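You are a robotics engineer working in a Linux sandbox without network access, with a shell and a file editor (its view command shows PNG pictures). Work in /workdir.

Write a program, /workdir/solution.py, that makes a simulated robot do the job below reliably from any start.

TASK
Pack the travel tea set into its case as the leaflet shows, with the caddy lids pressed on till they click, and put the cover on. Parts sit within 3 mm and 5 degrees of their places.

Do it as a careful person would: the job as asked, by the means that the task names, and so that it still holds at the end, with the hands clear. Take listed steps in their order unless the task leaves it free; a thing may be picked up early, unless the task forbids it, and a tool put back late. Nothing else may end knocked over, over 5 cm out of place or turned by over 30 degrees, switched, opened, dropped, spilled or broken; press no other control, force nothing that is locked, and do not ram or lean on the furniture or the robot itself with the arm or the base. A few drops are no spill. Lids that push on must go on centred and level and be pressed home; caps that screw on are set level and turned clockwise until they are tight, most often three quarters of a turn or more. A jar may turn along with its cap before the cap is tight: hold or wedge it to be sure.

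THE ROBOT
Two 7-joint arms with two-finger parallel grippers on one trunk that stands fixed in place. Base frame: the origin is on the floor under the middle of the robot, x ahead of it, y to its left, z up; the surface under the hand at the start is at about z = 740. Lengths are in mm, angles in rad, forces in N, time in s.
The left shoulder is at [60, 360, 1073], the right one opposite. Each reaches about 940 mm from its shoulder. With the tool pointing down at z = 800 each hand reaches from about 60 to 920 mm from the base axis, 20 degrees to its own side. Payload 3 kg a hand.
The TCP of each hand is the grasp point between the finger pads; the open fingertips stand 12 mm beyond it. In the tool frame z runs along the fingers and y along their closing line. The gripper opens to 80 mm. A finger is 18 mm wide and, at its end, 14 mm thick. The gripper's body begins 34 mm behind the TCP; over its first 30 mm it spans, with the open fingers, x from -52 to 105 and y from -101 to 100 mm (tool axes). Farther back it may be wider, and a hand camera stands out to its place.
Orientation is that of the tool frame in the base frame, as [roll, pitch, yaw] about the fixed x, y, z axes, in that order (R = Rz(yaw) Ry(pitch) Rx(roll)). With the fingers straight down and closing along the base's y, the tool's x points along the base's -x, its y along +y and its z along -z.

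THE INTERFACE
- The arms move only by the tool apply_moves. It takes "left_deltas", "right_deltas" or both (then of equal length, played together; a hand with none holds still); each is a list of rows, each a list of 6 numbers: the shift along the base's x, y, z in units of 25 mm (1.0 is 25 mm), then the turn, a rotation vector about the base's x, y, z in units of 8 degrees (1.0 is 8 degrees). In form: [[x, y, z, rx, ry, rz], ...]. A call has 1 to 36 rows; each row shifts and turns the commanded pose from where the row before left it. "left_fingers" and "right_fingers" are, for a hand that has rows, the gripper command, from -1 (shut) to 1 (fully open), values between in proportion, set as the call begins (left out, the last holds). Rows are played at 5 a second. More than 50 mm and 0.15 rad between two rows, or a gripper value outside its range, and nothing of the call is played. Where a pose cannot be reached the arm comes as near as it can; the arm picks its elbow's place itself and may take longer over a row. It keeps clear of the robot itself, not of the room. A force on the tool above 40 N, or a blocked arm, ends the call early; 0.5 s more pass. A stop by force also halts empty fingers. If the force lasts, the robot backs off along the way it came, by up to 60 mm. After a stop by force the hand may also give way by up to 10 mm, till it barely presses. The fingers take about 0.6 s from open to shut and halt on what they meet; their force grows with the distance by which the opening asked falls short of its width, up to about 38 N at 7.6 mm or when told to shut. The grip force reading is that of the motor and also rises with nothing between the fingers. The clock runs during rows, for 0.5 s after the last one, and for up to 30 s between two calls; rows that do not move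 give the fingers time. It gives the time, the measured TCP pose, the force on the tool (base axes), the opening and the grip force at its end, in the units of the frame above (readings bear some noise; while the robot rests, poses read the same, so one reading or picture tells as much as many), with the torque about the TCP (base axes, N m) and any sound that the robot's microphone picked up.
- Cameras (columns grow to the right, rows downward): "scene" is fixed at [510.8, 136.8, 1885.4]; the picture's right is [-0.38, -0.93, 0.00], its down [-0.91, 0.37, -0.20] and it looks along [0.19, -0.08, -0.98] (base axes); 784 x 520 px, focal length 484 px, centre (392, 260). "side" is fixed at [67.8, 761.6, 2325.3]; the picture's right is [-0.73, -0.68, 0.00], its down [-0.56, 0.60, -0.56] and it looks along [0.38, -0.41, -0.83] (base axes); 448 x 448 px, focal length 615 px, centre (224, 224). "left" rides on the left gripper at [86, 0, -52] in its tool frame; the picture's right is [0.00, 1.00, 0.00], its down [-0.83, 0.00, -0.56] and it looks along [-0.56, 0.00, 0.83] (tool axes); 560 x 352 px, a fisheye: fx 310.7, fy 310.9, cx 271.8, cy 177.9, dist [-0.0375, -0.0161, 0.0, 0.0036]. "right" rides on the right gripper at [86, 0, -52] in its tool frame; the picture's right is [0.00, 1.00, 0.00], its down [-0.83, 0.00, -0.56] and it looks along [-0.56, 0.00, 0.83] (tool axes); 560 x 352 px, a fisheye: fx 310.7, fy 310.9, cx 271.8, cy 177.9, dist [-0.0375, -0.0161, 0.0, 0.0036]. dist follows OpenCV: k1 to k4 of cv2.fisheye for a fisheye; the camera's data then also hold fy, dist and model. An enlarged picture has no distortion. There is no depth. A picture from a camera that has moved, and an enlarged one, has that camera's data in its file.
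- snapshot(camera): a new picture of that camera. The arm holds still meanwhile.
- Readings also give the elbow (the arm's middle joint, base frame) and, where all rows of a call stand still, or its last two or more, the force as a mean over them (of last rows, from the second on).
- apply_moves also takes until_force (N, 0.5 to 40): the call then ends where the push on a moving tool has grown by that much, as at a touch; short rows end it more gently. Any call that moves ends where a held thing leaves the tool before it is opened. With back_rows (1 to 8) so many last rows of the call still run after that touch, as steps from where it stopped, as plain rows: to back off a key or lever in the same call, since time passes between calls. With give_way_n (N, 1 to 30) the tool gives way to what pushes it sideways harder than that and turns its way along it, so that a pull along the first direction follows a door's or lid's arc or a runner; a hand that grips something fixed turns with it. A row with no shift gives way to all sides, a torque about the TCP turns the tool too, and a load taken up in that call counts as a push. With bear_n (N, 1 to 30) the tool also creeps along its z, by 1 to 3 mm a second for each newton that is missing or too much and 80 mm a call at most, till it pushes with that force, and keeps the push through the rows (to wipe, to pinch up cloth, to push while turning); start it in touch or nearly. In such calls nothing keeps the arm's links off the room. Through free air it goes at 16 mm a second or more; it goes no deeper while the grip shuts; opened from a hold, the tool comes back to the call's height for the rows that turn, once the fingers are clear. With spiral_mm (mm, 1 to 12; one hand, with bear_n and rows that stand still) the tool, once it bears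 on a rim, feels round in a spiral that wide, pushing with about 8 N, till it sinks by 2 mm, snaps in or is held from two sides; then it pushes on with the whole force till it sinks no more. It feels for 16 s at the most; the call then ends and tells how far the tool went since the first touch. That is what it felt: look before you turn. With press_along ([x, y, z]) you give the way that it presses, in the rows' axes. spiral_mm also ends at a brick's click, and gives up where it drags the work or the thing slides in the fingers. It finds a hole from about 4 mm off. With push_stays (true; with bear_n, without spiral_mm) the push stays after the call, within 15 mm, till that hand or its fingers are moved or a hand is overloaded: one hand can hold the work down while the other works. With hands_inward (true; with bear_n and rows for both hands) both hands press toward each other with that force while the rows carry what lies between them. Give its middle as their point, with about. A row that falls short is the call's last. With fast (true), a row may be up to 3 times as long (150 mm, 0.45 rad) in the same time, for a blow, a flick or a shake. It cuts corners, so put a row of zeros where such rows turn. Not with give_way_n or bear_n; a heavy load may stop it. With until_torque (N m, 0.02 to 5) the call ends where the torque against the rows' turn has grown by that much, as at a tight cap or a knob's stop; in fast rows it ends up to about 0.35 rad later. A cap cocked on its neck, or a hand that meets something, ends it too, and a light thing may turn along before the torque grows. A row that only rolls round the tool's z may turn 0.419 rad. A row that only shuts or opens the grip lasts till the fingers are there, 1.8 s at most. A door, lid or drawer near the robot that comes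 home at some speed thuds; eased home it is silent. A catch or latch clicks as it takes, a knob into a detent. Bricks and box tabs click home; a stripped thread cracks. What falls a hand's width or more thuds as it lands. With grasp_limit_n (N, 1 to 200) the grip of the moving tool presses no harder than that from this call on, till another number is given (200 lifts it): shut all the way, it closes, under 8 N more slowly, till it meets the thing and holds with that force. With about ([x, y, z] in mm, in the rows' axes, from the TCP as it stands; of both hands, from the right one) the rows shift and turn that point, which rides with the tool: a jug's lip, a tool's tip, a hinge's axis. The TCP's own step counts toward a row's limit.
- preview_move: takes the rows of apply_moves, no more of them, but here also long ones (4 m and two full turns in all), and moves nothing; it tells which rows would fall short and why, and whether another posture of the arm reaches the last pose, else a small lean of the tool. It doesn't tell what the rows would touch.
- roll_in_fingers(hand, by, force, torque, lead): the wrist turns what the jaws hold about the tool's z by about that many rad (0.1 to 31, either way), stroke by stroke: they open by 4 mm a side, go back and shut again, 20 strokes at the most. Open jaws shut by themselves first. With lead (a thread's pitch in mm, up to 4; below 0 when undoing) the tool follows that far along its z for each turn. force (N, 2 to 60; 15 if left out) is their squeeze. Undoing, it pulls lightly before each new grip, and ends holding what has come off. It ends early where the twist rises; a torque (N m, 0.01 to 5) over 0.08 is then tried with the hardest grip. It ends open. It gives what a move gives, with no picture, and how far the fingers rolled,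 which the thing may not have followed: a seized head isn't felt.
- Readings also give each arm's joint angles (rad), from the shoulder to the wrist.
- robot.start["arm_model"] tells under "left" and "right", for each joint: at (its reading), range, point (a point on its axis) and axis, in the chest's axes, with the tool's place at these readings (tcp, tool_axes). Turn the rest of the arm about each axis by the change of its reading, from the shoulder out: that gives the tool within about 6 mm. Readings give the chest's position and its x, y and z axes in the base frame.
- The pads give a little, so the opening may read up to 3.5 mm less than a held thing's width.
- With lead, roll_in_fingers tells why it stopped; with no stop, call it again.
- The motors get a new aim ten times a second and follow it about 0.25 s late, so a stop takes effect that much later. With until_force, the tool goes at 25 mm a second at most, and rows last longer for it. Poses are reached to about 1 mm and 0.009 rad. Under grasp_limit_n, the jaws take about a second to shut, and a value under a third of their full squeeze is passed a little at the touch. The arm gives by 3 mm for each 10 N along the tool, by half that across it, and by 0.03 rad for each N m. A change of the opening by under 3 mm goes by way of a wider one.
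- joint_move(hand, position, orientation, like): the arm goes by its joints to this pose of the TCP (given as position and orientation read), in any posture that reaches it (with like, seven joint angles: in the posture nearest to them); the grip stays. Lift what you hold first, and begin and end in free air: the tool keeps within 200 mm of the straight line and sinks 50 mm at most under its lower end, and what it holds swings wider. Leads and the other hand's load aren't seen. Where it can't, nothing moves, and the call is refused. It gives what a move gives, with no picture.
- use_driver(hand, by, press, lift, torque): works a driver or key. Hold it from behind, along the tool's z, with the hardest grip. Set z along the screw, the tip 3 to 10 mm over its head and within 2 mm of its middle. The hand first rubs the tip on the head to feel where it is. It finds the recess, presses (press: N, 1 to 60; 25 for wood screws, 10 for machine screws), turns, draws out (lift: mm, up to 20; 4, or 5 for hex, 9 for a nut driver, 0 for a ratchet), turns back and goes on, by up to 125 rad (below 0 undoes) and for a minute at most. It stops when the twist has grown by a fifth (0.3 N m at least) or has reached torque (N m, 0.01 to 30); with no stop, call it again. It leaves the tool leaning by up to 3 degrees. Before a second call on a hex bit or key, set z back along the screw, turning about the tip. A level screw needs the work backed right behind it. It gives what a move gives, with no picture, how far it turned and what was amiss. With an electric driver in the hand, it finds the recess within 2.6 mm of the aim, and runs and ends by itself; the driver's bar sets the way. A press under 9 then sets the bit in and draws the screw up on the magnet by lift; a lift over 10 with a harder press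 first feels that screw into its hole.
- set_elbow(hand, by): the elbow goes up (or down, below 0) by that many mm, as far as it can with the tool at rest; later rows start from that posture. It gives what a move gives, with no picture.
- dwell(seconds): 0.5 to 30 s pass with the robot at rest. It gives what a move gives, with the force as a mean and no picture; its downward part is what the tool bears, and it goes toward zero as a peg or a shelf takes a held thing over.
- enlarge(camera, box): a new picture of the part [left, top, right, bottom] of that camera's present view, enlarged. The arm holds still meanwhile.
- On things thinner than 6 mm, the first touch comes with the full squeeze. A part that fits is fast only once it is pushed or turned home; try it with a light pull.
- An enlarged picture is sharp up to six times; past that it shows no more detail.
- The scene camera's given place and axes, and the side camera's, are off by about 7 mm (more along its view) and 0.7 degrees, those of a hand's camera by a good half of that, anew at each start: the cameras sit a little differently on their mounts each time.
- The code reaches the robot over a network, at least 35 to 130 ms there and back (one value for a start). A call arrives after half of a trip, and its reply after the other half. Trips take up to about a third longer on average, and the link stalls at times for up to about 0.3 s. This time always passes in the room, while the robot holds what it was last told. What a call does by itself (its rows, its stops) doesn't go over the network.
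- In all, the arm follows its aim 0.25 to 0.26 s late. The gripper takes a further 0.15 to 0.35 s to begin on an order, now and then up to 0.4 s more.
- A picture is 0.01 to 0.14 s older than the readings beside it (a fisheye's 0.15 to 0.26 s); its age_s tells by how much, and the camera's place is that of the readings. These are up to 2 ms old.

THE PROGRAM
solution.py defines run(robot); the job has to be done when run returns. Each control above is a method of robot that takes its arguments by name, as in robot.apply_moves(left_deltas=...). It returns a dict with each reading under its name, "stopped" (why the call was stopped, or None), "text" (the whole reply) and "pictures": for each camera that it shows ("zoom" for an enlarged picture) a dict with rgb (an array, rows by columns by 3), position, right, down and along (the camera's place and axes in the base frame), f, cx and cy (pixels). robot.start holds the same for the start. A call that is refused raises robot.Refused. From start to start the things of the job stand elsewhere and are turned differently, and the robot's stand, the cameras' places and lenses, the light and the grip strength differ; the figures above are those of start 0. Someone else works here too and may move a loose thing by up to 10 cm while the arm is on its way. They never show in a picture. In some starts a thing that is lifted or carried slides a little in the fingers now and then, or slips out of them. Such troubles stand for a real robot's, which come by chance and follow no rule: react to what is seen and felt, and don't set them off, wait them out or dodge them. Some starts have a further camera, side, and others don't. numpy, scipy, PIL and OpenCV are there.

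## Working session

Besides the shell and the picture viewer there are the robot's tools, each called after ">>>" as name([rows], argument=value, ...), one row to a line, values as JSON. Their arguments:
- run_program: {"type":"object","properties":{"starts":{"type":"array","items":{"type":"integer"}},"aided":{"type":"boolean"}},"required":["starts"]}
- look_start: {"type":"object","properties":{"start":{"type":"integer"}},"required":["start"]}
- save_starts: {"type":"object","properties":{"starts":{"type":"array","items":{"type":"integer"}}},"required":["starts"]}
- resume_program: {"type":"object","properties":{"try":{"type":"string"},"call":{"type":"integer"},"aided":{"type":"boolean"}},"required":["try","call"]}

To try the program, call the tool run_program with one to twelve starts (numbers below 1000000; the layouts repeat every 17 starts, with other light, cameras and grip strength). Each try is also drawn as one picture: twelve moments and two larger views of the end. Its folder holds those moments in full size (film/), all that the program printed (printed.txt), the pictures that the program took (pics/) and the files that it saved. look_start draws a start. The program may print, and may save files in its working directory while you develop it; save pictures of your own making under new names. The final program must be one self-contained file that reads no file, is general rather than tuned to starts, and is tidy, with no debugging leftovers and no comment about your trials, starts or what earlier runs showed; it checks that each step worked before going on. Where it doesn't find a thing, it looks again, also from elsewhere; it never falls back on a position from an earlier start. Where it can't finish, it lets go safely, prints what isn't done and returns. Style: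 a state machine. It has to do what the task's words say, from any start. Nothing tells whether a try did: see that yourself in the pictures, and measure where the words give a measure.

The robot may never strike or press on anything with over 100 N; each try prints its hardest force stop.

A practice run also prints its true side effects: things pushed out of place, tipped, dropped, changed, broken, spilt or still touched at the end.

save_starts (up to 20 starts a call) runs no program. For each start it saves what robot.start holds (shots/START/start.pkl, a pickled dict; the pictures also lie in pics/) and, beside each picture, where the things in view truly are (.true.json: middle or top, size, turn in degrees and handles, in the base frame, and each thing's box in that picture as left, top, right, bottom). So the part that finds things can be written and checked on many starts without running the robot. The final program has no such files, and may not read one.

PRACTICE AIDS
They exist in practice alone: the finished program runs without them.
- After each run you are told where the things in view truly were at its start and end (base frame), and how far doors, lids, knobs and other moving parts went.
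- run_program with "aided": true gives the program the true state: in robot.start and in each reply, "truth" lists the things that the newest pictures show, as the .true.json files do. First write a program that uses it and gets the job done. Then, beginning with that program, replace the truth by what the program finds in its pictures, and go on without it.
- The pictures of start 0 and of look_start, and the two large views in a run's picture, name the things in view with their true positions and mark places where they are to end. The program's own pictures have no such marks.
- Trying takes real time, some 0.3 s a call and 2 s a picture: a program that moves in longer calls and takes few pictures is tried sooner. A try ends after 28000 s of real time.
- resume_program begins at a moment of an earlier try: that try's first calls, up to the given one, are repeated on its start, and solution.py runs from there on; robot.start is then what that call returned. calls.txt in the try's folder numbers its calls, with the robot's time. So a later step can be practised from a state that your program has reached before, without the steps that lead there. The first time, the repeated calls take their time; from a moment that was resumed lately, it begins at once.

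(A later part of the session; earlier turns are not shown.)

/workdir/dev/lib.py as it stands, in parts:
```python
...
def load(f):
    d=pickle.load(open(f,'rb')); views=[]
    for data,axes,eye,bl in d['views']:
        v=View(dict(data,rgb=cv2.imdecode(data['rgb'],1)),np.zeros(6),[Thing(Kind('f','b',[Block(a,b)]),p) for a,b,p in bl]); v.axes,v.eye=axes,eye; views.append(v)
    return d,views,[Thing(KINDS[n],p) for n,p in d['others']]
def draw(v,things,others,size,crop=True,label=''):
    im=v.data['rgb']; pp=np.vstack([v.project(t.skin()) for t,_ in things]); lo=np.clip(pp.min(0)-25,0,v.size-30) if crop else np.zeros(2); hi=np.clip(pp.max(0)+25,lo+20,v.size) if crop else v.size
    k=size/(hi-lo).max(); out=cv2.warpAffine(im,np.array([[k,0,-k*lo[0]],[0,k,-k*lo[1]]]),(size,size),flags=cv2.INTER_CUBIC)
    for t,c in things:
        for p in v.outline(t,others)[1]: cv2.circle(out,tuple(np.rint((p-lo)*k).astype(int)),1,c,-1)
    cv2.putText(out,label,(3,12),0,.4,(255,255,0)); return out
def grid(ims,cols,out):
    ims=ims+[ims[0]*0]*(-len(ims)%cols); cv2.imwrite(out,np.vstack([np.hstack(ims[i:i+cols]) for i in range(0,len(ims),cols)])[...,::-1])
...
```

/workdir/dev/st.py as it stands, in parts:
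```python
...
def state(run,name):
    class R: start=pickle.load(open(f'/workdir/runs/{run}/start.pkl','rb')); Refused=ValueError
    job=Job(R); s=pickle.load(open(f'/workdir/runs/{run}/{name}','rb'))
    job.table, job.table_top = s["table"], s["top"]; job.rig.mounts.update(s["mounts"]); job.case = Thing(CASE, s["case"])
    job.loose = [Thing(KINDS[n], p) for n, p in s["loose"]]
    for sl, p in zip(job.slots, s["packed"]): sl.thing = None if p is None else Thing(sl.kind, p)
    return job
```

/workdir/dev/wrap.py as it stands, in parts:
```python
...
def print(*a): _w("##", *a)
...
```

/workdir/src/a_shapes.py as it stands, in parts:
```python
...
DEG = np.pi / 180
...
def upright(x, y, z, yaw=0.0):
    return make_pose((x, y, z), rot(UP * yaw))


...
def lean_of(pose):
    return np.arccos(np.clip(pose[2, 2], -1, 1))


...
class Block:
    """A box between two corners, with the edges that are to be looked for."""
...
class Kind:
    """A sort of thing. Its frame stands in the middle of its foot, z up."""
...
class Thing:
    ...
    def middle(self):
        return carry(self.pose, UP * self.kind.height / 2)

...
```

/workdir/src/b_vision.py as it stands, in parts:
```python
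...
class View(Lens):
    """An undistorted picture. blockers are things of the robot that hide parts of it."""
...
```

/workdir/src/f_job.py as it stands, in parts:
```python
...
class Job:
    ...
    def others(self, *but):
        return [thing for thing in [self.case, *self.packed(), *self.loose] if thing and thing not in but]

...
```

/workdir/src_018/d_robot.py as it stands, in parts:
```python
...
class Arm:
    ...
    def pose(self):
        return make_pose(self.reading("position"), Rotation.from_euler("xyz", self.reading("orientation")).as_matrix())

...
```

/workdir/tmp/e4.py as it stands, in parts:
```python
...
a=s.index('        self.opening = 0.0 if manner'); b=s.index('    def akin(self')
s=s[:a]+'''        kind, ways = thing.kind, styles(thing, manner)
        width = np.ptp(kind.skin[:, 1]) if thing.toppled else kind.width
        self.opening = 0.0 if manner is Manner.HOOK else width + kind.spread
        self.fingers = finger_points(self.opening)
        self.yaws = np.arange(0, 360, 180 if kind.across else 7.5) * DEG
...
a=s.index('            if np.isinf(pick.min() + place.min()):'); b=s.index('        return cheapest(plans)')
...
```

>>> run_program(starts=[17,18,19,20,21,22], aided=true)

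```text
start 17: the program ran to its end; ended at 999 s after 525 calls; force stops 0; side effects: none; picture: runs/021_start17/film.png
truly, at the start (base frame, mm): tea case middle [787.0, -55.0, 758.0], turned -91.0 degrees; small teapot middle [946.0, -303.0, 765.0], turned -47.0 degrees; tall infuser middle [937.0, -440.0, 761.0], turned -89.0 degrees; small teapot lid middle [812.0, -280.0, 753.0], turned -81.0 degrees; tea pitcher middle [818.0, -369.0, 769.0], turned -96.0 degrees; shallow strainer middle [794.0, -505.0, 753.0], turned -85.0 degrees; tasting cup middle [675.0, 156.0, 756.0], turned -106.0 degrees; tasting cup middle [667.0, 232.0, 756.0], turned -91.0 degrees; tasting cup middle [637.0, 335.0, 756.0], turned -119.0 degrees; tasting cup middle [771.0, 141.0, 756.0], turned -77.0 degrees; tasting cup middle [748.0, 249.0, 756.0], turned -73.0 degrees; tasting cup middle [757.0, 343.0, 756.0], turned -92.0 degrees; red tea caddy middle [637.0, -174.0, 769.0], turned -100.0 degrees; blue tea caddy middle [736.0, -296.0, 769.0], turned -114.0 degrees; tea scoop middle [682.0, -457.0, 749.0], turned 1.0 degrees; case cover middle [925.0, 250.0, 799.0], turned -90.0 degrees
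truly, at the end (base frame, mm): tea case middle [787.0, -56.0, 758.0], turned -91.0 degrees; small teapot middle [840.0, 9.0, 783.0], turned -93.0 degrees; tall infuser middle [839.0, 9.0, 795.0], turned -83.0 degrees; small teapot lid middle [839.0, 9.0, 824.0], turned -105.0 degrees; tea pitcher middle [836.0, -91.0, 787.0], turned -89.0 degrees; shallow strainer middle [837.0, -90.0, 811.0], turned -56.0 degrees; tasting cup middle [733.0, 43.0, 774.0], turned -114.0 degrees; tasting cup middle [732.0, -24.0, 774.0], turned -108.0 degrees; tasting cup middle [733.0, -23.0, 783.0], turned -143.0 degrees; tasting cup middle [731.0, -88.0, 783.0], turned -108.0 degrees; tasting cup middle [731.0, -88.0, 774.0], turned -142.0 degrees; tasting cup middle [733.0, 43.0, 783.0], turned -115.0 degrees; red tea caddy middle [836.0, -159.0, 787.0], turned -103.0 degrees; blue tea caddy middle [736.0, -159.0, 787.0], turned -98.0 degrees; tea scoop middle [783.0, -27.0, 778.0], turned 88.0 degrees; case cover middle [787.0, -57.0, 825.0], turned -91.0 degrees

start 18: the program ran to its end; ended at 495 s after 151 calls; force stops 0; side effects: none; picture: runs/021_start18/film.png
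truly, at the start (base frame, mm): tea case middle [741.0, -70.0, 758.0], turned -90.0 degrees; small teapot middle [919.0, -213.0, 765.0], turned -64.0 degrees; tall infuser middle [903.0, -364.0, 761.0], turned -86.0 degrees; small teapot lid middle [825.0, -264.0, 753.0], turned -88.0 degrees; tea pitcher middle [821.0, -372.0, 769.0], turned -81.0 degrees; shallow strainer middle [884.0, -478.0, 753.0], turned -62.0 degrees; tasting cup middle [635.0, 171.0, 756.0], turned -90.0 degrees; tasting cup middle [663.0, 257.0, 756.0], turned -77.0 degrees; tasting cup middle [643.0, 348.0, 756.0], turned -111.0 degrees; tasting cup middle [753.0, 157.0, 756.0], turned -102.0 degrees; tasting cup middle [759.0, 231.0, 756.0], turned -95.0 degrees; tasting cup middle [761.0, 363.0, 756.0], turned -102.0 degrees; red tea caddy middle [743.0, -265.0, 769.0], turned -102.0 degrees; blue tea caddy middle [719.0, -330.0, 769.0], turned -86.0 degrees; tea scoop middle [732.0, -446.0, 749.0], turned 14.0 degrees; case cover middle [918.0, 298.0, 799.0], turned -92.0 degrees
truly, at the end (base frame, mm): tea case middle [741.0, -70.0, 758.0], turned -90.0 degrees; small teapot middle [921.0, -214.0, 765.0], turned -72.0 degrees; tall infuser middle [903.0, -364.0, 761.0], turned -86.0 degrees; small teapot lid middle [825.0, -264.0, 753.0], turned -88.0 degrees; tea pitcher middle [821.0, -372.0, 769.0], turned -81.0 degrees; shallow strainer middle [884.0, -478.0, 753.0], turned -62.0 degrees; tasting cup middle [635.0, 171.0, 756.0], turned -90.0 degrees; tasting cup middle [663.0, 257.0, 756.0], turned -77.0 degrees; tasting cup middle [643.0, 348.0, 756.0], turned -111.0 degrees; tasting cup middle [753.0, 157.0, 756.0], turned -102.0 degrees; tasting cup middle [759.0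, 231.0, 756.0], turned -95.0 degrees; tasting cup middle [761.0, 363.0, 756.0], turned -102.0 degrees; red tea caddy middle [660.0, 116.0, 769.0], turned -72.0 degrees; blue tea caddy middle [872.0, -54.0, 762.0], turned 103.0 degrees; tea scoop middle [741.0, -312.0, 749.0], turned -5.0 degrees; case cover middle [918.0, 298.0, 799.0], turned -92.0 degrees

start 19: the program ran to its end; ended at 516 s after 209 calls; force stops 0; side effects: none; picture: runs/021_start19/film.png
truly, at the start (base frame, mm): tea case middle [770.0, -52.0, 758.0], turned -88.0 degrees; small teapot middle [939.0, -234.0, 765.0], turned -77.0 degrees; tall infuser middle [904.0, -394.0, 761.0], turned -112.0 degrees; small teapot lid middle [827.0, -248.0, 753.0], turned -79.0 degrees; tea pitcher middle [806.0, -341.0, 769.0], turned -95.0 degrees; shallow strainer middle [823.0, -443.0, 753.0], turned -78.0 degrees; tasting cup middle [640.0, 170.0, 756.0], turned -96.0 degrees; tasting cup middle [677.0, 242.0, 756.0], turned -93.0 degrees; tasting cup middle [675.0, 338.0, 756.0], turned -105.0 degrees; tasting cup middle [761.0, 174.0, 756.0], turned -80.0 degrees; tasting cup middle [765.0, 255.0, 756.0], turned -89.0 degrees; tasting cup middle [753.0, 327.0, 756.0], turned -93.0 degrees; red tea caddy middle [717.0, -264.0, 769.0], turned -105.0 degrees; blue tea caddy middle [717.0, -356.0, 769.0], turned -93.0 degrees; tea scoop middle [705.0, -460.0, 749.0], turned 23.0 degrees; case cover middle [912.0, 264.0, 799.0], turned -89.0 degrees
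truly, at the end (base frame, mm): tea case middle [770.0, -52.0, 758.0], turned -88.0 degrees; small teapot middle [939.0, -234.0, 765.0], turned -77.0 degrees; tall infuser middle [904.0, -394.0, 761.0], turned -112.0 degrees; small teapot lid middle [827.0, -248.0, 753.0], turned -79.0 degrees; tea pitcher middle [806.0, -341.0, 769.0], turned -95.0 degrees; shallow strainer middle [823.0, -443.0, 753.0], turned -78.0 degrees; tasting cup middle [712.0, 43.0, 774.0], turned -102.0 degrees; tasting cup middle [714.0, -23.0, 774.0], turned -113.0 degrees; tasting cup middle [675.0, 338.0, 756.0], turned -105.0 degrees; tasting cup middle [776.0, 205.0, 758.0], turned -64.0 degrees; tasting cup middle [765.0, 255.0, 756.0], turned -89.0 degrees; tasting cup middle [753.0, 327.0, 756.0], turned -93.0 degrees; red tea caddy middle [717.0, -264.0, 769.0], turned -105.0 degrees; blue tea caddy middle [717.0, -356.0, 769.0], turned -93.0 degrees; tea scoop middle [765.0, -22.0, 778.0], turned 92.0 degrees; case cover middle [912.0, 264.0, 799.0], turned -89.0 degrees

start 20: the program ran to its end; ended at 780 s after 350 calls; force stops 0; side effects: none; picture: runs/021_start20/film.png
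truly, at the start (base frame, mm): tea case middle [768.0, -65.0, 758.0], turned -96.0 degrees; small teapot middle [955.0, -315.0, 765.0], turned -55.0 degrees; tall infuser middle [913.0, -472.0, 761.0], turned -73.0 degrees; small teapot lid middle [847.0, -285.0, 753.0], turned -96.0 degrees; tea pitcher middle [809.0, -369.0, 769.0], turned -107.0 degrees; shallow strainer middle [833.0, -465.0, 753.0], turned -88.0 degrees; tasting cup middle [652.0, 139.0, 756.0], turned -110.0 degrees; tasting cup middle [659.0, 250.0, 756.0], turned -91.0 degrees; tasting cup middle [672.0, 333.0, 756.0], turned -104.0 degrees; tasting cup middle [743.0, 160.0, 756.0], turned -85.0 degrees; tasting cup middle [760.0, 237.0, 756.0], turned -87.0 degrees; tasting cup middle [756.0, 328.0, 756.0], turned -110.0 degrees; red tea caddy middle [733.0, -258.0, 769.0], turned -98.0 degrees; blue tea caddy middle [730.0, -345.0, 769.0], turned -90.0 degrees; tea scoop middle [657.0, -444.0, 749.0], turned 19.0 degrees; case cover middle [925.0, 250.0, 799.0], turned -90.0 degrees
truly, at the end (base frame, mm): tea case middle [768.0, -65.0, 758.0], turned -96.0 degrees; small teapot middle [955.0, -315.0, 765.0], turned -55.0 degrees; tall infuser middle [913.0, -472.0, 761.0], turned -73.0 degrees; small teapot lid middle [847.0, -285.0, 753.0], turned -96.0 degrees; tea pitcher middle [809.0, -369.0, 769.0], turned -107.0 degrees; shallow strainer middle [833.0, -465.0, 753.0], turned -88.0 degrees; tasting cup middle [724.0, 39.0, 774.0], turned -117.0 degrees; tasting cup middle [709.0, -91.0, 774.0], turned -119.0 degrees; tasting cup middle [716.0, -28.0, 783.0], turned -133.0 degrees; tasting cup middle [716.0, -27.0, 774.0], turned -115.0 degrees; tasting cup middle [764.0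, 250.0, 758.0], turned -71.0 degrees; tasting cup middle [723.0, 38.0, 783.0], turned -132.0 degrees; red tea caddy middle [733.0, -258.0, 769.0], turned -98.0 degrees; blue tea caddy middle [730.0, -345.0, 769.0], turned -90.0 degrees; tea scoop middle [767.0, -34.0, 778.0], turned 84.0 degrees; case cover middle [925.0, 250.0, 799.0], turned -90.0 degrees

start 21: the program ran to its end; ended at 1346 s after 647 calls; force stops 0; side effects: none; picture: runs/021_start21/film.png
truly, at the start (base frame, mm): tea case middle [785.0, -56.0, 758.0], turned -86.0 degrees; small teapot middle [922.0, -284.0, 765.0], turned -73.0 degrees; tall infuser middle [911.0, -405.0, 761.0], turned -117.0 degrees; small teapot lid middle [721.0, -254.0, 753.0], turned -77.0 degrees; tea pitcher middle [797.0, -353.0, 769.0], turned -95.0 degrees; shallow strainer middle [817.0, -497.0, 753.0], turned -61.0 degrees; tasting cup middle [628.0, 98.0, 756.0], turned -93.0 degrees; tasting cup middle [687.0, 192.0, 756.0], turned -84.0 degrees; tasting cup middle [675.0, 303.0, 756.0], turned -86.0 degrees; tasting cup middle [767.0, 167.0, 756.0], turned -97.0 degrees; tasting cup middle [771.0, 262.0, 756.0], turned -86.0 degrees; tasting cup middle [753.0, 353.0, 756.0], turned -76.0 degrees; red tea caddy middle [638.0, -214.0, 769.0], turned -100.0 degrees; blue tea caddy middle [716.0, -367.0, 769.0], turned -95.0 degrees; tea scoop middle [694.0, -484.0, 749.0], turned -9.0 degrees; case cover middle [925.0, 250.0, 799.0], turned -90.0 degrees
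truly, at the end (base frame, mm): tea case middle [785.0, -56.0, 758.0], turned -86.0 degrees; small teapot middle [830.0, 16.0, 783.0], turned -85.0 degrees; tall infuser middle [911.0, -405.0, 761.0], turned -117.0 degrees; small teapot lid middle [634.0, -210.0, 753.0], turned -70.0 degrees; tea pitcher middle [837.0, -84.0, 787.0], turned -84.0 degrees; shallow strainer middle [863.0, -225.0, 753.0], turned 24.0 degrees; tasting cup middle [722.0, 37.0, 774.0], turned -91.0 degrees; tasting cup middle [727.0, -28.0, 774.0], turned -95.0 degrees; tasting cup middle [722.0, 37.0, 783.0], turned -90.0 degrees; tasting cup middle [733.0, -95.0, 783.0], turned -130.0 degrees; tasting cup middle [732.0, -95.0, 774.0], turned -172.0 degrees; tasting cup middle [728.0, -29.0, 783.0], turned -113.0 degrees; red tea caddy middle [844.0, -155.0, 787.0], turned -103.0 degrees; blue tea caddy middle [742.0, -162.0, 787.0], turned -73.0 degrees; tea scoop middle [777.0, -26.0, 778.0], turned 94.0 degrees; case cover middle [925.0, 250.0, 799.0], turned -90.0 degrees

start 22: the program ran to its end; ended at 512 s after 213 calls; force stops 0; side effects: none; picture: runs/021_start22/film.png
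truly, at the start (base frame, mm): tea case middle [771.0, -59.0, 758.0], turned -82.0 degrees; small teapot middle [950.0, -256.0, 765.0], turned -72.0 degrees; tall infuser middle [945.0, -415.0, 761.0], turned -71.0 degrees; small teapot lid middle [796.0, -273.0, 753.0], turned -89.0 degrees; tea pitcher middle [833.0, -365.0, 769.0], turned -111.0 degrees; shallow strainer middle [819.0, -460.0, 753.0], turned -61.0 degrees; tasting cup middle [640.0, 171.0, 756.0], turned -98.0 degrees; tasting cup middle [701.0, 247.0, 756.0], turned -87.0 degrees; tasting cup middle [626.0, 365.0, 756.0], turned -83.0 degrees; tasting cup middle [748.0, 167.0, 756.0], turned -106.0 degrees; tasting cup middle [771.0, 246.0, 756.0], turned -90.0 degrees; tasting cup middle [740.0, 346.0, 756.0], turned -65.0 degrees; red tea caddy middle [710.0, -275.0, 769.0], turned -90.0 degrees; blue tea caddy middle [744.0, -362.0, 769.0], turned -106.0 degrees; tea scoop middle [680.0, -469.0, 749.0], turned -21.0 degrees; case cover middle [912.0, 259.0, 799.0], turned -89.0 degrees
truly, at the end (base frame, mm): tea case middle [771.0, -59.0, 758.0], turned -82.0 degrees; small teapot middle [950.0, -256.0, 765.0], turned -72.0 degrees; tall infuser middle [945.0, -415.0, 761.0], turned -71.0 degrees; small teapot lid middle [796.0, -273.0, 753.0], turned -89.0 degrees; tea pitcher middle [833.0, -365.0, 769.0], turned -111.0 degrees; shallow strainer middle [819.0, -460.0, 753.0], turned -61.0 degrees; tasting cup middle [702.0, 30.0, 774.0], turned -105.0 degrees; tasting cup middle [712.0, -36.0, 774.0], turned -109.0 degrees; tasting cup middle [626.0, 365.0, 756.0], turned -83.0 degrees; tasting cup middle [736.0, 340.0, 756.0], turned -91.0 degrees; tasting cup middle [721.0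, -101.0, 774.0], turned 165.0 degrees; tasting cup middle [692.0, 135.0, 756.0], turned 111.0 degrees; red tea caddy middle [710.0, -275.0, 769.0], turned -90.0 degrees; blue tea caddy middle [744.0, -362.0, 769.0], turned -106.0 degrees; tea scoop middle [763.0, -30.0, 778.0], turned 98.0 degrees; case cover middle [912.0, 259.0, 799.0], turned -89.0 degrees
```

```bash
cd /workdir && for s in 17 18 19 20 21 22; do echo "== $s"; grep -E '^##|Error|Traceback|DROPPED|  plan |TRUTH new' runs/021_start$s/log.txt | grep -v ' short ' | cut -c1-150 | awk 'BEGIN{p=0} {print}' | grep -vE '^## (scoop|lower|upper|blue|red|lid of|pitcher|teapot|strainer|infuser|cover|inspect |press)' | grep -v '  plan' | head -50; done
```

```text
== 17
  DROPPED scoop 9 26
## carry: dropped on purpose
  TRUTH new place tea scoop [ 704. -274.  749.]
  TRUTH new place blue tea caddy [ 860. -460.  769.]
## spiral at 7.2
  DROPPED cup 7 21
## carry: dropped on purpose
  TRUTH new place tasting cup [751. 254. 756.]
## approach: the red caddy is not where it was
  TRUTH new place red tea caddy [ 626. -111.  769.]
  DROPPED red caddy 4 17
## carry: dropped on purpose
  TRUTH new place red tea caddy [ 630. -106.  769.]
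  DROPPED caddy lid 3 14
## carry: dropped on purpose
## spiral at 7.4
  TRUTH new place small teapot [ 861. -335.  765.]
## The tea set is packed and the cover is on.
== 18
  DROPPED scoop 8 25
## carry: dropped on purpose
  TRUTH new place tea scoop [ 742. -299.  754.]
  TRUTH new place red tea caddy [660. 116. 769.]
  DROPPED blue caddy 9 20
## carry: dropped on purpose
## choose: no way to take the blue caddy
## choose: no way to take the blue caddy
## choose: no way to take the blue caddy
## choose: no way to take the blue caddy
## choose: no way to take the blue caddy
## Not done: scoop, lower cup 1, lower cup 2, lower cup 3, upper cup 1, upper cup 2, upper cup 3, blue caddy, red caddy, lid of the blue caddy, lid of
== 19
  DROPPED cup 1 12
## carry: dropped on purpose
  TRUTH new place tasting cup [643. 164. 756.]
  DROPPED cup 19 24
## carry: dropped on purpose
## choose: no way to take the lower cup 3
## choose: no way to take the lower cup 3
## choose: no way to take the lower cup 3
## choose: no way to take the lower cup 3
## choose: no way to take the lower cup 3
## choose: no way to take the lower cup 3
## Not done: lower cup 3, upper cup 1, upper cup 2, upper cup 3, blue caddy, red caddy, lid of the blue caddy, lid of the red caddy, pitcher, teapot, 
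== 20
  DROPPED scoop 22 26
## carry: dropped on purpose
  DROPPED cup 8 16
## carry: dropped on purpose
  DROPPED cup 2 20
## carry: dropped on purpose
  TRUTH new place tasting cup [753. 318. 756.]
  DROPPED cup 3 22
## carry: dropped on purpose
## choose: no way to take the upper cup 3
## choose: no way to take the upper cup 3
## choose: no way to take the upper cup 3
## choose: no way to take the upper cup 3
## choose: no way to take the upper cup 3
## choose: no way to take the upper cup 3
## Not done: upper cup 3, blue caddy, red caddy, lid of the blue caddy, lid of the red caddy, pitcher, teapot, strainer, infuser, teapot lid, cover
== 21
  DROPPED scoop 1 26
## carry: dropped on purpose
  DROPPED cup 1 21
## carry: dropped on purpose
  DROPPED cup 14 19
## carry: dropped on purpose
## spiral at 9.0
## spiral at 9.1
## spiral at 8.9
## spiral at 8.0
  DROPPED blue caddy 10 15
## carry: dropped on purpose
  TRUTH new place small teapot [ 859. -285.  765.]
  DROPPED strainer 13 26
## carry: dropped on purpose
  TRUTH new place shallow strainer [ 863. -225.  753.]
  DROPPED teapot lid 1 11
## carry: dropped on purpose
## choose: no way to take the strainer
## choose: no way to take the strainer
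## choose: no way to take the strainer
## choose: no way to take the strainer
## choose: no way to take the strainer
## Not done: strainer, infuser, teapot lid, cover
== 22
  DROPPED cup 13 21
## carry: dropped on purpose
  TRUTH new place tasting cup [692. 135. 756.]
  DROPPED cup 10 14
## carry: dropped on purpose
## choose: no way to take the upper cup 1
## choose: no way to take the upper cup 1
## choose: no way to take the upper cup 1
## choose: no way to take the upper cup 1
## choose: no way to take the upper cup 1
## Not done: upper cup 1, upper cup 2, upper cup 3, blue caddy, red caddy, lid of the blue caddy, lid of the red caddy, pitcher, teapot, strainer, inf
```

```bash
cd /workdir && cat dev/st.py dev/lib.py; for s in 18 19 20 21 22; do echo "== $s"; grep -nE '^SURVEY|^LOCATE|^CHOOSE|DROPPED|  plan |^##|^  [a-z ]+ \[' runs/021_start$s/log.txt | awk -F: '/no way/{c++} c<2{print}' | tail -12 | cut -c1-700; ls runs/021_start$s/*.pkl | grep '/s[0-9]' | tail -8 | tr '\n' ' '; done
```

```text
# job from a state pickle
exec(open('/workdir/dev/lib.py').read())
def state(run,name):
    class R: start=pickle.load(open(f'/workdir/runs/{run}/start.pkl','rb')); Refused=ValueError
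    job=Job(R); s=pickle.load(open(f'/workdir/runs/{run}/{name}','rb'))
    job.table, job.table_top = s["table"], s["top"]; job.rig.mounts.update(s["mounts"]); job.case = Thing(CASE, s["case"])
    job.loose = [Thing(KINDS[n], p) for n, p in s["loose"]]
    for sl, p in zip(job.slots, s["packed"]): sl.thing = None if p is None else Thing(sl.kind, p)
    return job
# fit viewer: python dev/fv.py OUT COLS SIZE files...   (overlay of 'after' pose; red=before)
import sys,pickle,os,glob,time
exec(''.join(open(f).read() for f in sorted(glob.glob('/workdir/src/*.py'))))
np.set_printoptions(precision=2,suppress=True,linewidth=170)
KINDS={k.name:k for k in list(globals().values()) if isinstance(k,Kind)}
def load(f):
    d=pickle.load(open(f,'rb')); views=[]
    for data,axes,eye,bl in d['views']:
        v=View(dict(data,rgb=cv2.imdecode(data['rgb'],1)),np.zeros(6),[Thing(Kind('f','b',[Block(a,b)]),p) for a,b,p in bl]); v.axes,v.eye=axes,eye; views.append(v)
    return d,views,[Thing(KINDS[n],p) for n,p in d['others']]
def draw(v,things,others,size,crop=True,label=''):
    im=v.data['rgb']; pp=np.vstack([v.project(t.skin()) for t,_ in things]); lo=np.clip(pp.min(0)-25,0,v.size-30) if crop else np.zeros(2); hi=np.clip(pp.max(0)+25,lo+20,v.size) if crop else v.size
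    k=size/(hi-lo).max(); out=cv2.warpAffine(im,np.array([[k,0,-k*lo[0]],[0,k,-k*lo[1]]]),(size,size),flags=cv2.INTER_CUBIC)
    for t,c in things:
        for p in v.outline(t,others)[1]: cv2.circle(out,tuple(np.rint((p-lo)*k).astype(int)),1,c,-1)
    cv2.putText(out,label,(3,12),0,.4,(255,255,0)); return out
def grid(ims,cols,out):
    ims=ims+[ims[0]*0]*(-len(ims)%cols); cv2.imwrite(out,np.vstack([np.hstack(ims[i:i+cols]) for i in range(0,len(ims),cols)])[...,::-1])
import ast
NAMES={'small teapot':TEAPOT,'tall infuser':INFUSER,'small teapot lid':TEAPOT_LID,'tea pitcher':PITCHER,'shallow strainer':STRAINER,'tasting cup':CUP,'red tea caddy':RED_CADDY,'blue tea caddy':BLUE_CADDY,'tea scoop':SCOOP,'case cover':COVER}
def pano(run,i=1):
    f=sorted(glob.glob(f'/workdir/runs/{run}/p[0-9]*.pkl'))[i]; data,mount=pickle.load(open(f,'rb'))
    s=pickle.load(open(sorted(glob.glob(f'/workdir/runs/{run}/s*_survey.pkl'))[0],'rb'))
    return View(dict(data,rgb=cv2.imdecode(data['rgb'],1)),mount),s
== 18
74:  plan right blue caddy at[ 718.8 -331.5  740.2] to[ 885.  -110.   740.2] cost7.9 LIFT grasp[-0.5 -1.2 51.7] open58.0 cpu2.3
89:  DROPPED blue caddy 9 20
90:## carry: dropped on purpose
93:SURVEY 
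96:  cover [916.6 299.1 740.2] 88 m0.82; teapot [ 920.9 -214.4  740.2] -71 m0.86; infuser [ 903.1 -363.2  740.2] 0 m0.98; strainer [ 884.3 -476.8  740.2] 0 m0.82; pitcher [ 821.3 -371.6  740.2] -82 m0.83; cup [641.2 347.6 740.2] -0 m0.86; cup [759.3 363.8 740.2] -0 m0.83; cup [662.  257.1 740.2] -0 m0.85; scoop [ 743.7 -311.9  740.2] 175 m0.64; cup [634.5 170.6 740.2] -0 m0.86; red caddy [659.1 115.7 740.2] 0 m0.67; teapot lid [ 824.6 -263.2  740.2] 0 m0.83; cup [752.4 156.7 740.2] -0 m0.75; caddy lid [ 630.7 -370.7  740.2] 0 m0.67; cup [757.8 231.7 740.2] -0 m0.72; caddy lid [ 630.5 -291.2  740.2] 0 m0.59
97:LOCATE 
104:CHOOSE 
105:## choose: no way to take the blue caddy
107:SURVEY 
110:  cover [916.6 299.1 740.2] 88 m0.82; teapot [ 920.9 -214.4  740.2] -72 m0.85; infuser [ 903.1 -363.2  740.2] 0 m0.98; strainer [ 884.3 -476.8  740.2] 0 m0.83; pitcher [ 821.3 -371.6  740.2] -82 m0.84; cup [641.2 347.6 740.2] -0 m0.86; cup [759.3 363.8 740.2] -0 m0.83; cup [662.  257.1 740.2] -0 m0.85; scoop [ 743.9 -312.   740.2] 175 m0.65; cup [634.5 170.6 740.2] -0 m0.87; red caddy [659.1 115.7 740.2] 0 m0.66; teapot lid [ 824.6 -263.2  740.2] 0 m0.83; cup [752.4 156.7 740.2] -0 m0.75; cup [757.8 231.7 740.2] -0 m0.72; caddy lid [ 630.7 -370.7  740.2] 0 m0.67; caddy lid [ 630.5 -291.1  740.2] 0 m0.59
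111:LOCATE 
115:CHOOSE 
runs/021_start18/s102_recover.pkl runs/021_start18/s102_survey.pkl runs/021_start18/s114_recover.pkl runs/021_start18/s114_survey.pkl runs/021_start18/s126_recover.pkl runs/021_start18/s126_survey.pkl runs/021_start18/s138_recover.pkl runs/021_start18/s138_survey.pkl == 19
141:  plan left cup at[761.8 174.2 740.3] to[715.  -87.1 758.3] cost1.8 LIFT grasp[-0.4  0.1 36.1] open67.0 cpu0.4
156:  DROPPED cup 19 24
157:## carry: dropped on purpose
160:SURVEY lower cup 3
163:  cover [912.9 264.  740.3] 91 m0.83; teapot [ 937.7 -234.3  740.3] -77 m0.94; strainer [ 821.5 -442.6  740.3] 0 m0.83; infuser [ 902.2 -393.9  740.3] -0 m0.80; blue caddy [ 715.8 -354.9  740.3] 0 m0.80; cup [676.2 338.8 740.3] -0 m0.88; cup [753.5 327.6 740.3] -0 m0.87; cup [765.1 255.2 740.3] -0 m0.85; pitcher [ 804.8 -340.9  740.3] -116 m0.64; red caddy [ 716.4 -263.5  740.3] 0 m0.69; teapot lid [ 825.9 -247.9  740.3] 0 m0.76; caddy lid [ 642.9 -371.1  740.3] 0 m0.57; caddy lid [ 642.1 -239.8  740.3] -0 m0.51
164:LOCATE lower cup 3
168:CHOOSE lower cup 3
169:## choose: no way to take the lower cup 3
171:SURVEY 
174:  cover [912.9 264.  740.3] 91 m0.83; teapot [ 937.7 -234.3  740.3] -77 m0.94; strainer [ 821.5 -442.6  740.3] 0 m0.83; infuser [ 902.2 -393.9  740.3] -0 m0.80; blue caddy [ 715.8 -354.9  740.3] 0 m0.80; cup [676.2 338.8 740.3] -0 m0.87; cup [753.5 327.6 740.3] -0 m0.86; cup [765.1 255.2 740.3] -0 m0.84; pitcher [ 804.9 -340.9  740.3] -117 m0.66; red caddy [ 716.4 -263.5  740.3] 0 m0.67; teapot lid [ 825.9 -247.9  740.3] 0 m0.76; caddy lid [ 643.5 -239.7  740.3] 0 m0.62; caddy lid [ 643.  -371.1  740.3] 0 m0.57
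175:LOCATE 
179:CHOOSE 
runs/021_start19/s156_recover.pkl runs/021_start19/s156_survey.pkl runs/021_start19/s169_recover.pkl runs/021_start19/s169_survey.pkl runs/021_start19/s182_recover.pkl runs/021_start19/s182_survey.pkl runs/021_start19/s195_recover.pkl runs/021_start19/s195_survey.pkl == 20
290:  plan left cup at[759.1 237.1 740.3] to[708.3 -92.3 767.3] cost1.5 LIFT grasp[-0.4  0.2 38.1] open67.0 cpu0.2
305:  DROPPED cup 3 22
306:## carry: dropped on purpose
309:SURVEY upper cup 3
312:  cover [924.3 250.6 740.3] 90 m0.87; teapot [ 955.1 -314.9  740.3] -55 m0.88; strainer [ 833.1 -463.8  740.3] 0 m0.82; infuser [ 912.4 -470.   740.3] -0 m0.83; pitcher [ 809.3 -369.1  740.3] -107 m0.70; red caddy [ 732.8 -257.6  740.3] 0 m0.70; teapot lid [ 847.1 -284.1  740.3] 0 m0.82; blue caddy [ 730.4 -344.6  740.3] 0 m0.65; caddy lid [ 645.4 -261.5  740.3] 0 m0.67; caddy lid [ 659.  -361.8  740.3] 0 m0.59
313:LOCATE upper cup 3
317:CHOOSE upper cup 3
318:## choose: no way to take the upper cup 3
320:SURVEY 
323:  cover [924.3 250.5 740.3] 90 m0.86; teapot [ 955.1 -314.9  740.3] -55 m0.88; strainer [ 833.1 -463.8  740.3] 0 m0.82; infuser [ 912.4 -470.   740.3] -0 m0.83; pitcher [ 809.3 -369.1  740.3] -107 m0.70; red caddy [ 732.8 -257.6  740.3] 0 m0.70; blue caddy [ 730.4 -344.6  740.3] 0 m0.65; teapot lid [ 847.1 -284.2  740.3] 0 m0.79; caddy lid [ 645.3 -261.4  740.3] 0 m0.65; caddy lid [ 659.  -361.8  740.3] 0 m0.60
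324:LOCATE 
328:CHOOSE 
runs/021_start20/s285_recover.pkl runs/021_start20/s285_survey.pkl runs/021_start20/s301_recover.pkl runs/021_start20/s301_survey.pkl runs/021_start20/s317_recover.pkl runs/021_start20/s317_survey.pkl runs/021_start20/s333_recover.pkl runs/021_start20/s333_survey.pkl == 21
706:SURVEY 
709:  cover [923.8 251.2 740.2] 90 m0.87; infuser [ 911.7 -403.6  740.2] -0 m0.84; teapot lid [ 722.5 -254.   740.2] 0 m0.83; strainer [ 858.9 -225.   740.2] 0 m0.56
710:LOCATE 
717:CHOOSE 
718:  plan right teapot lid at[ 721.3 -254.2  740.2] to[ 635.  -210.   740.2] cost1.6 LIFT grasp[ 0.   0.  28.5] open28.0 cpu3.7
733:## None short 0.6
739:CHOOSE 
740:## choose: no way to take the strainer
743:SURVEY 
746:  cover [923.8 251.2 740.2] 90 m0.87; infuser [ 911.7 -403.7  740.2] -0 m0.84; teapot lid [ 635.4 -209.9  740.2] 0 m0.91; strainer [ 858.9 -225.   740.2] 0 m0.55
747:LOCATE 
751:CHOOSE 
runs/021_start21/s581_verify.pkl runs/021_start21/s582_survey.pkl runs/021_start21/s598_recover.pkl runs/021_start21/s598_survey.pkl runs/021_start21/s614_recover.pkl runs/021_start21/s614_survey.pkl runs/021_start21/s630_recover.pkl runs/021_start21/s630_survey.pkl == 22
164:  plan left cup at[749.4 166.7 740.3] to[735.  340.  740.3] cost1.4 LIFT grasp[ 0.  0. 35.] open67.0 cpu2.5
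178:  DROPPED cup 10 14
179:## carry: dropped on purpose
182:SURVEY 
185:  teapot [ 949.8 -257.1  740.3] -72 m0.90; cover [913.  257.7 740.3] 91 m0.71; strainer [ 818.5 -461.2  740.3] -0 m0.88; pitcher [ 832.4 -365.6  740.3] -112 m0.85; infuser [ 943.7 -415.9  740.3] -0 m0.75; caddy lid [ 666.4 -386.4  740.3] -0 m0.90; red caddy [ 710.1 -275.2  740.3] 0 m0.76; blue caddy [ 743.4 -362.3  740.3] 0 m0.72; cup [628.6 364.1 740.3] -0 m0.77; caddy lid [ 639.9 -289.   740.3] 0 m0.71; cup [737.7 338.6 740.3] -0 m0.76; teapot lid [ 795.5 -274.   740.3] 0 m0.73
186:LOCATE 
193:CHOOSE 
194:## choose: no way to take the upper cup 1
196:SURVEY 
199:  teapot [ 949.8 -257.1  740.3] -72 m0.91; cover [913.  257.7 740.3] 91 m0.70; strainer [ 818.5 -461.2  740.3] -0 m0.88; pitcher [ 832.4 -365.6  740.3] -112 m0.85; infuser [ 943.7 -415.9  740.3] -0 m0.76; caddy lid [ 666.4 -386.4  740.3] -0 m0.88; red caddy [ 710.1 -275.1  740.3] 0 m0.76; blue caddy [ 743.4 -362.3  740.3] 0 m0.73; cup [628.6 364.1 740.3] -0 m0.77; caddy lid [ 639.9 -289.   740.3] 0 m0.69; cup [737.7 338.6 740.3] -0 m0.73; teapot lid [ 795.5 -274.   740.3] 0 m0.74
200:LOCATE 
204:CHOOSE 
runs/021_start22/s160_recover.pkl runs/021_start22/s160_survey.pkl runs/021_start22/s173_recover.pkl runs/021_start22/s173_survey.pkl runs/021_start22/s186_recover.pkl runs/021_start22/s186_survey.pkl runs/021_start22/s199_recover.pkl runs/021_start22/s199_survey.pkl 
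```

```bash
cd /workdir && cat > dev/t8.py <<'EOF'
# last state of runs: loose things overlaid on the last panorama crop and last hand views
exec(open('/workdir/dev/st.py').read())
ims=[]
for run in sys.argv[1:]:
    f=sorted(glob.glob(f'/workdir/runs/{run}/s*_recover.pkl'))[-1]
    job=state(run,os.path.basename(f))
    data,mount=pickle.load(open(sorted(glob.glob(f'/workdir/runs/{run}/p[0-9]*.pkl'))[-1],'rb'))
    v=View(dict(data,rgb=cv2.imdecode(data['rgb'],1)),mount)
    t=job.loose[-1]
    print(run,t.kind.name,t.middle,'axis',t.pose[:3,2],'lean',lean_of(t.pose)/DEG)
    big=Thing(Kind('b','b',[Block(np.array([-80,-80,0.]),np.array([80,80,10.]))]),upright(*t.middle[:2],job.table))
    im=draw(v,[(t,(255,0,0)),(big,(0,0,0))],job.others(t),400,label=run); ims.append(im)
grid(ims,3,'/workdir/tmp/a.png')
EOF
python dev/t8.py 021_start18 021_start19 021_start20 021_start21 021_start22; ls runs/021_start18/pics | tail -12
```

```text
021_start18 blue caddy [868.87 -54.31 761.72] axis [0.97 0.22 0.  ] lean 89.79706497341157
021_start19 cup [776.41 205.59 758.61] axis [0.39 0.83 0.4 ] lean 66.44851597980347
021_start20 cup [763.52 249.53 758.63] axis [0.21 0.89 0.4 ] lean 66.60119751647503
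021_start21 strainer [ 863.19 -224.82  753.39] axis [ 0.03  0.01 -1.  ] lean 178.20306922386155
021_start22 cup [692.31 134.72 756.68] axis [ 0.02  0.05 -1.  ] lean 176.85747679539838
168_zoom.json
168_zoom.png
169_zoom.json
169_zoom.png
170_zoom.json
170_zoom.png
172_zoom.json
172_zoom.png
175_zoom.json
175_zoom.png
177_zoom.json
177_zoom.png
```

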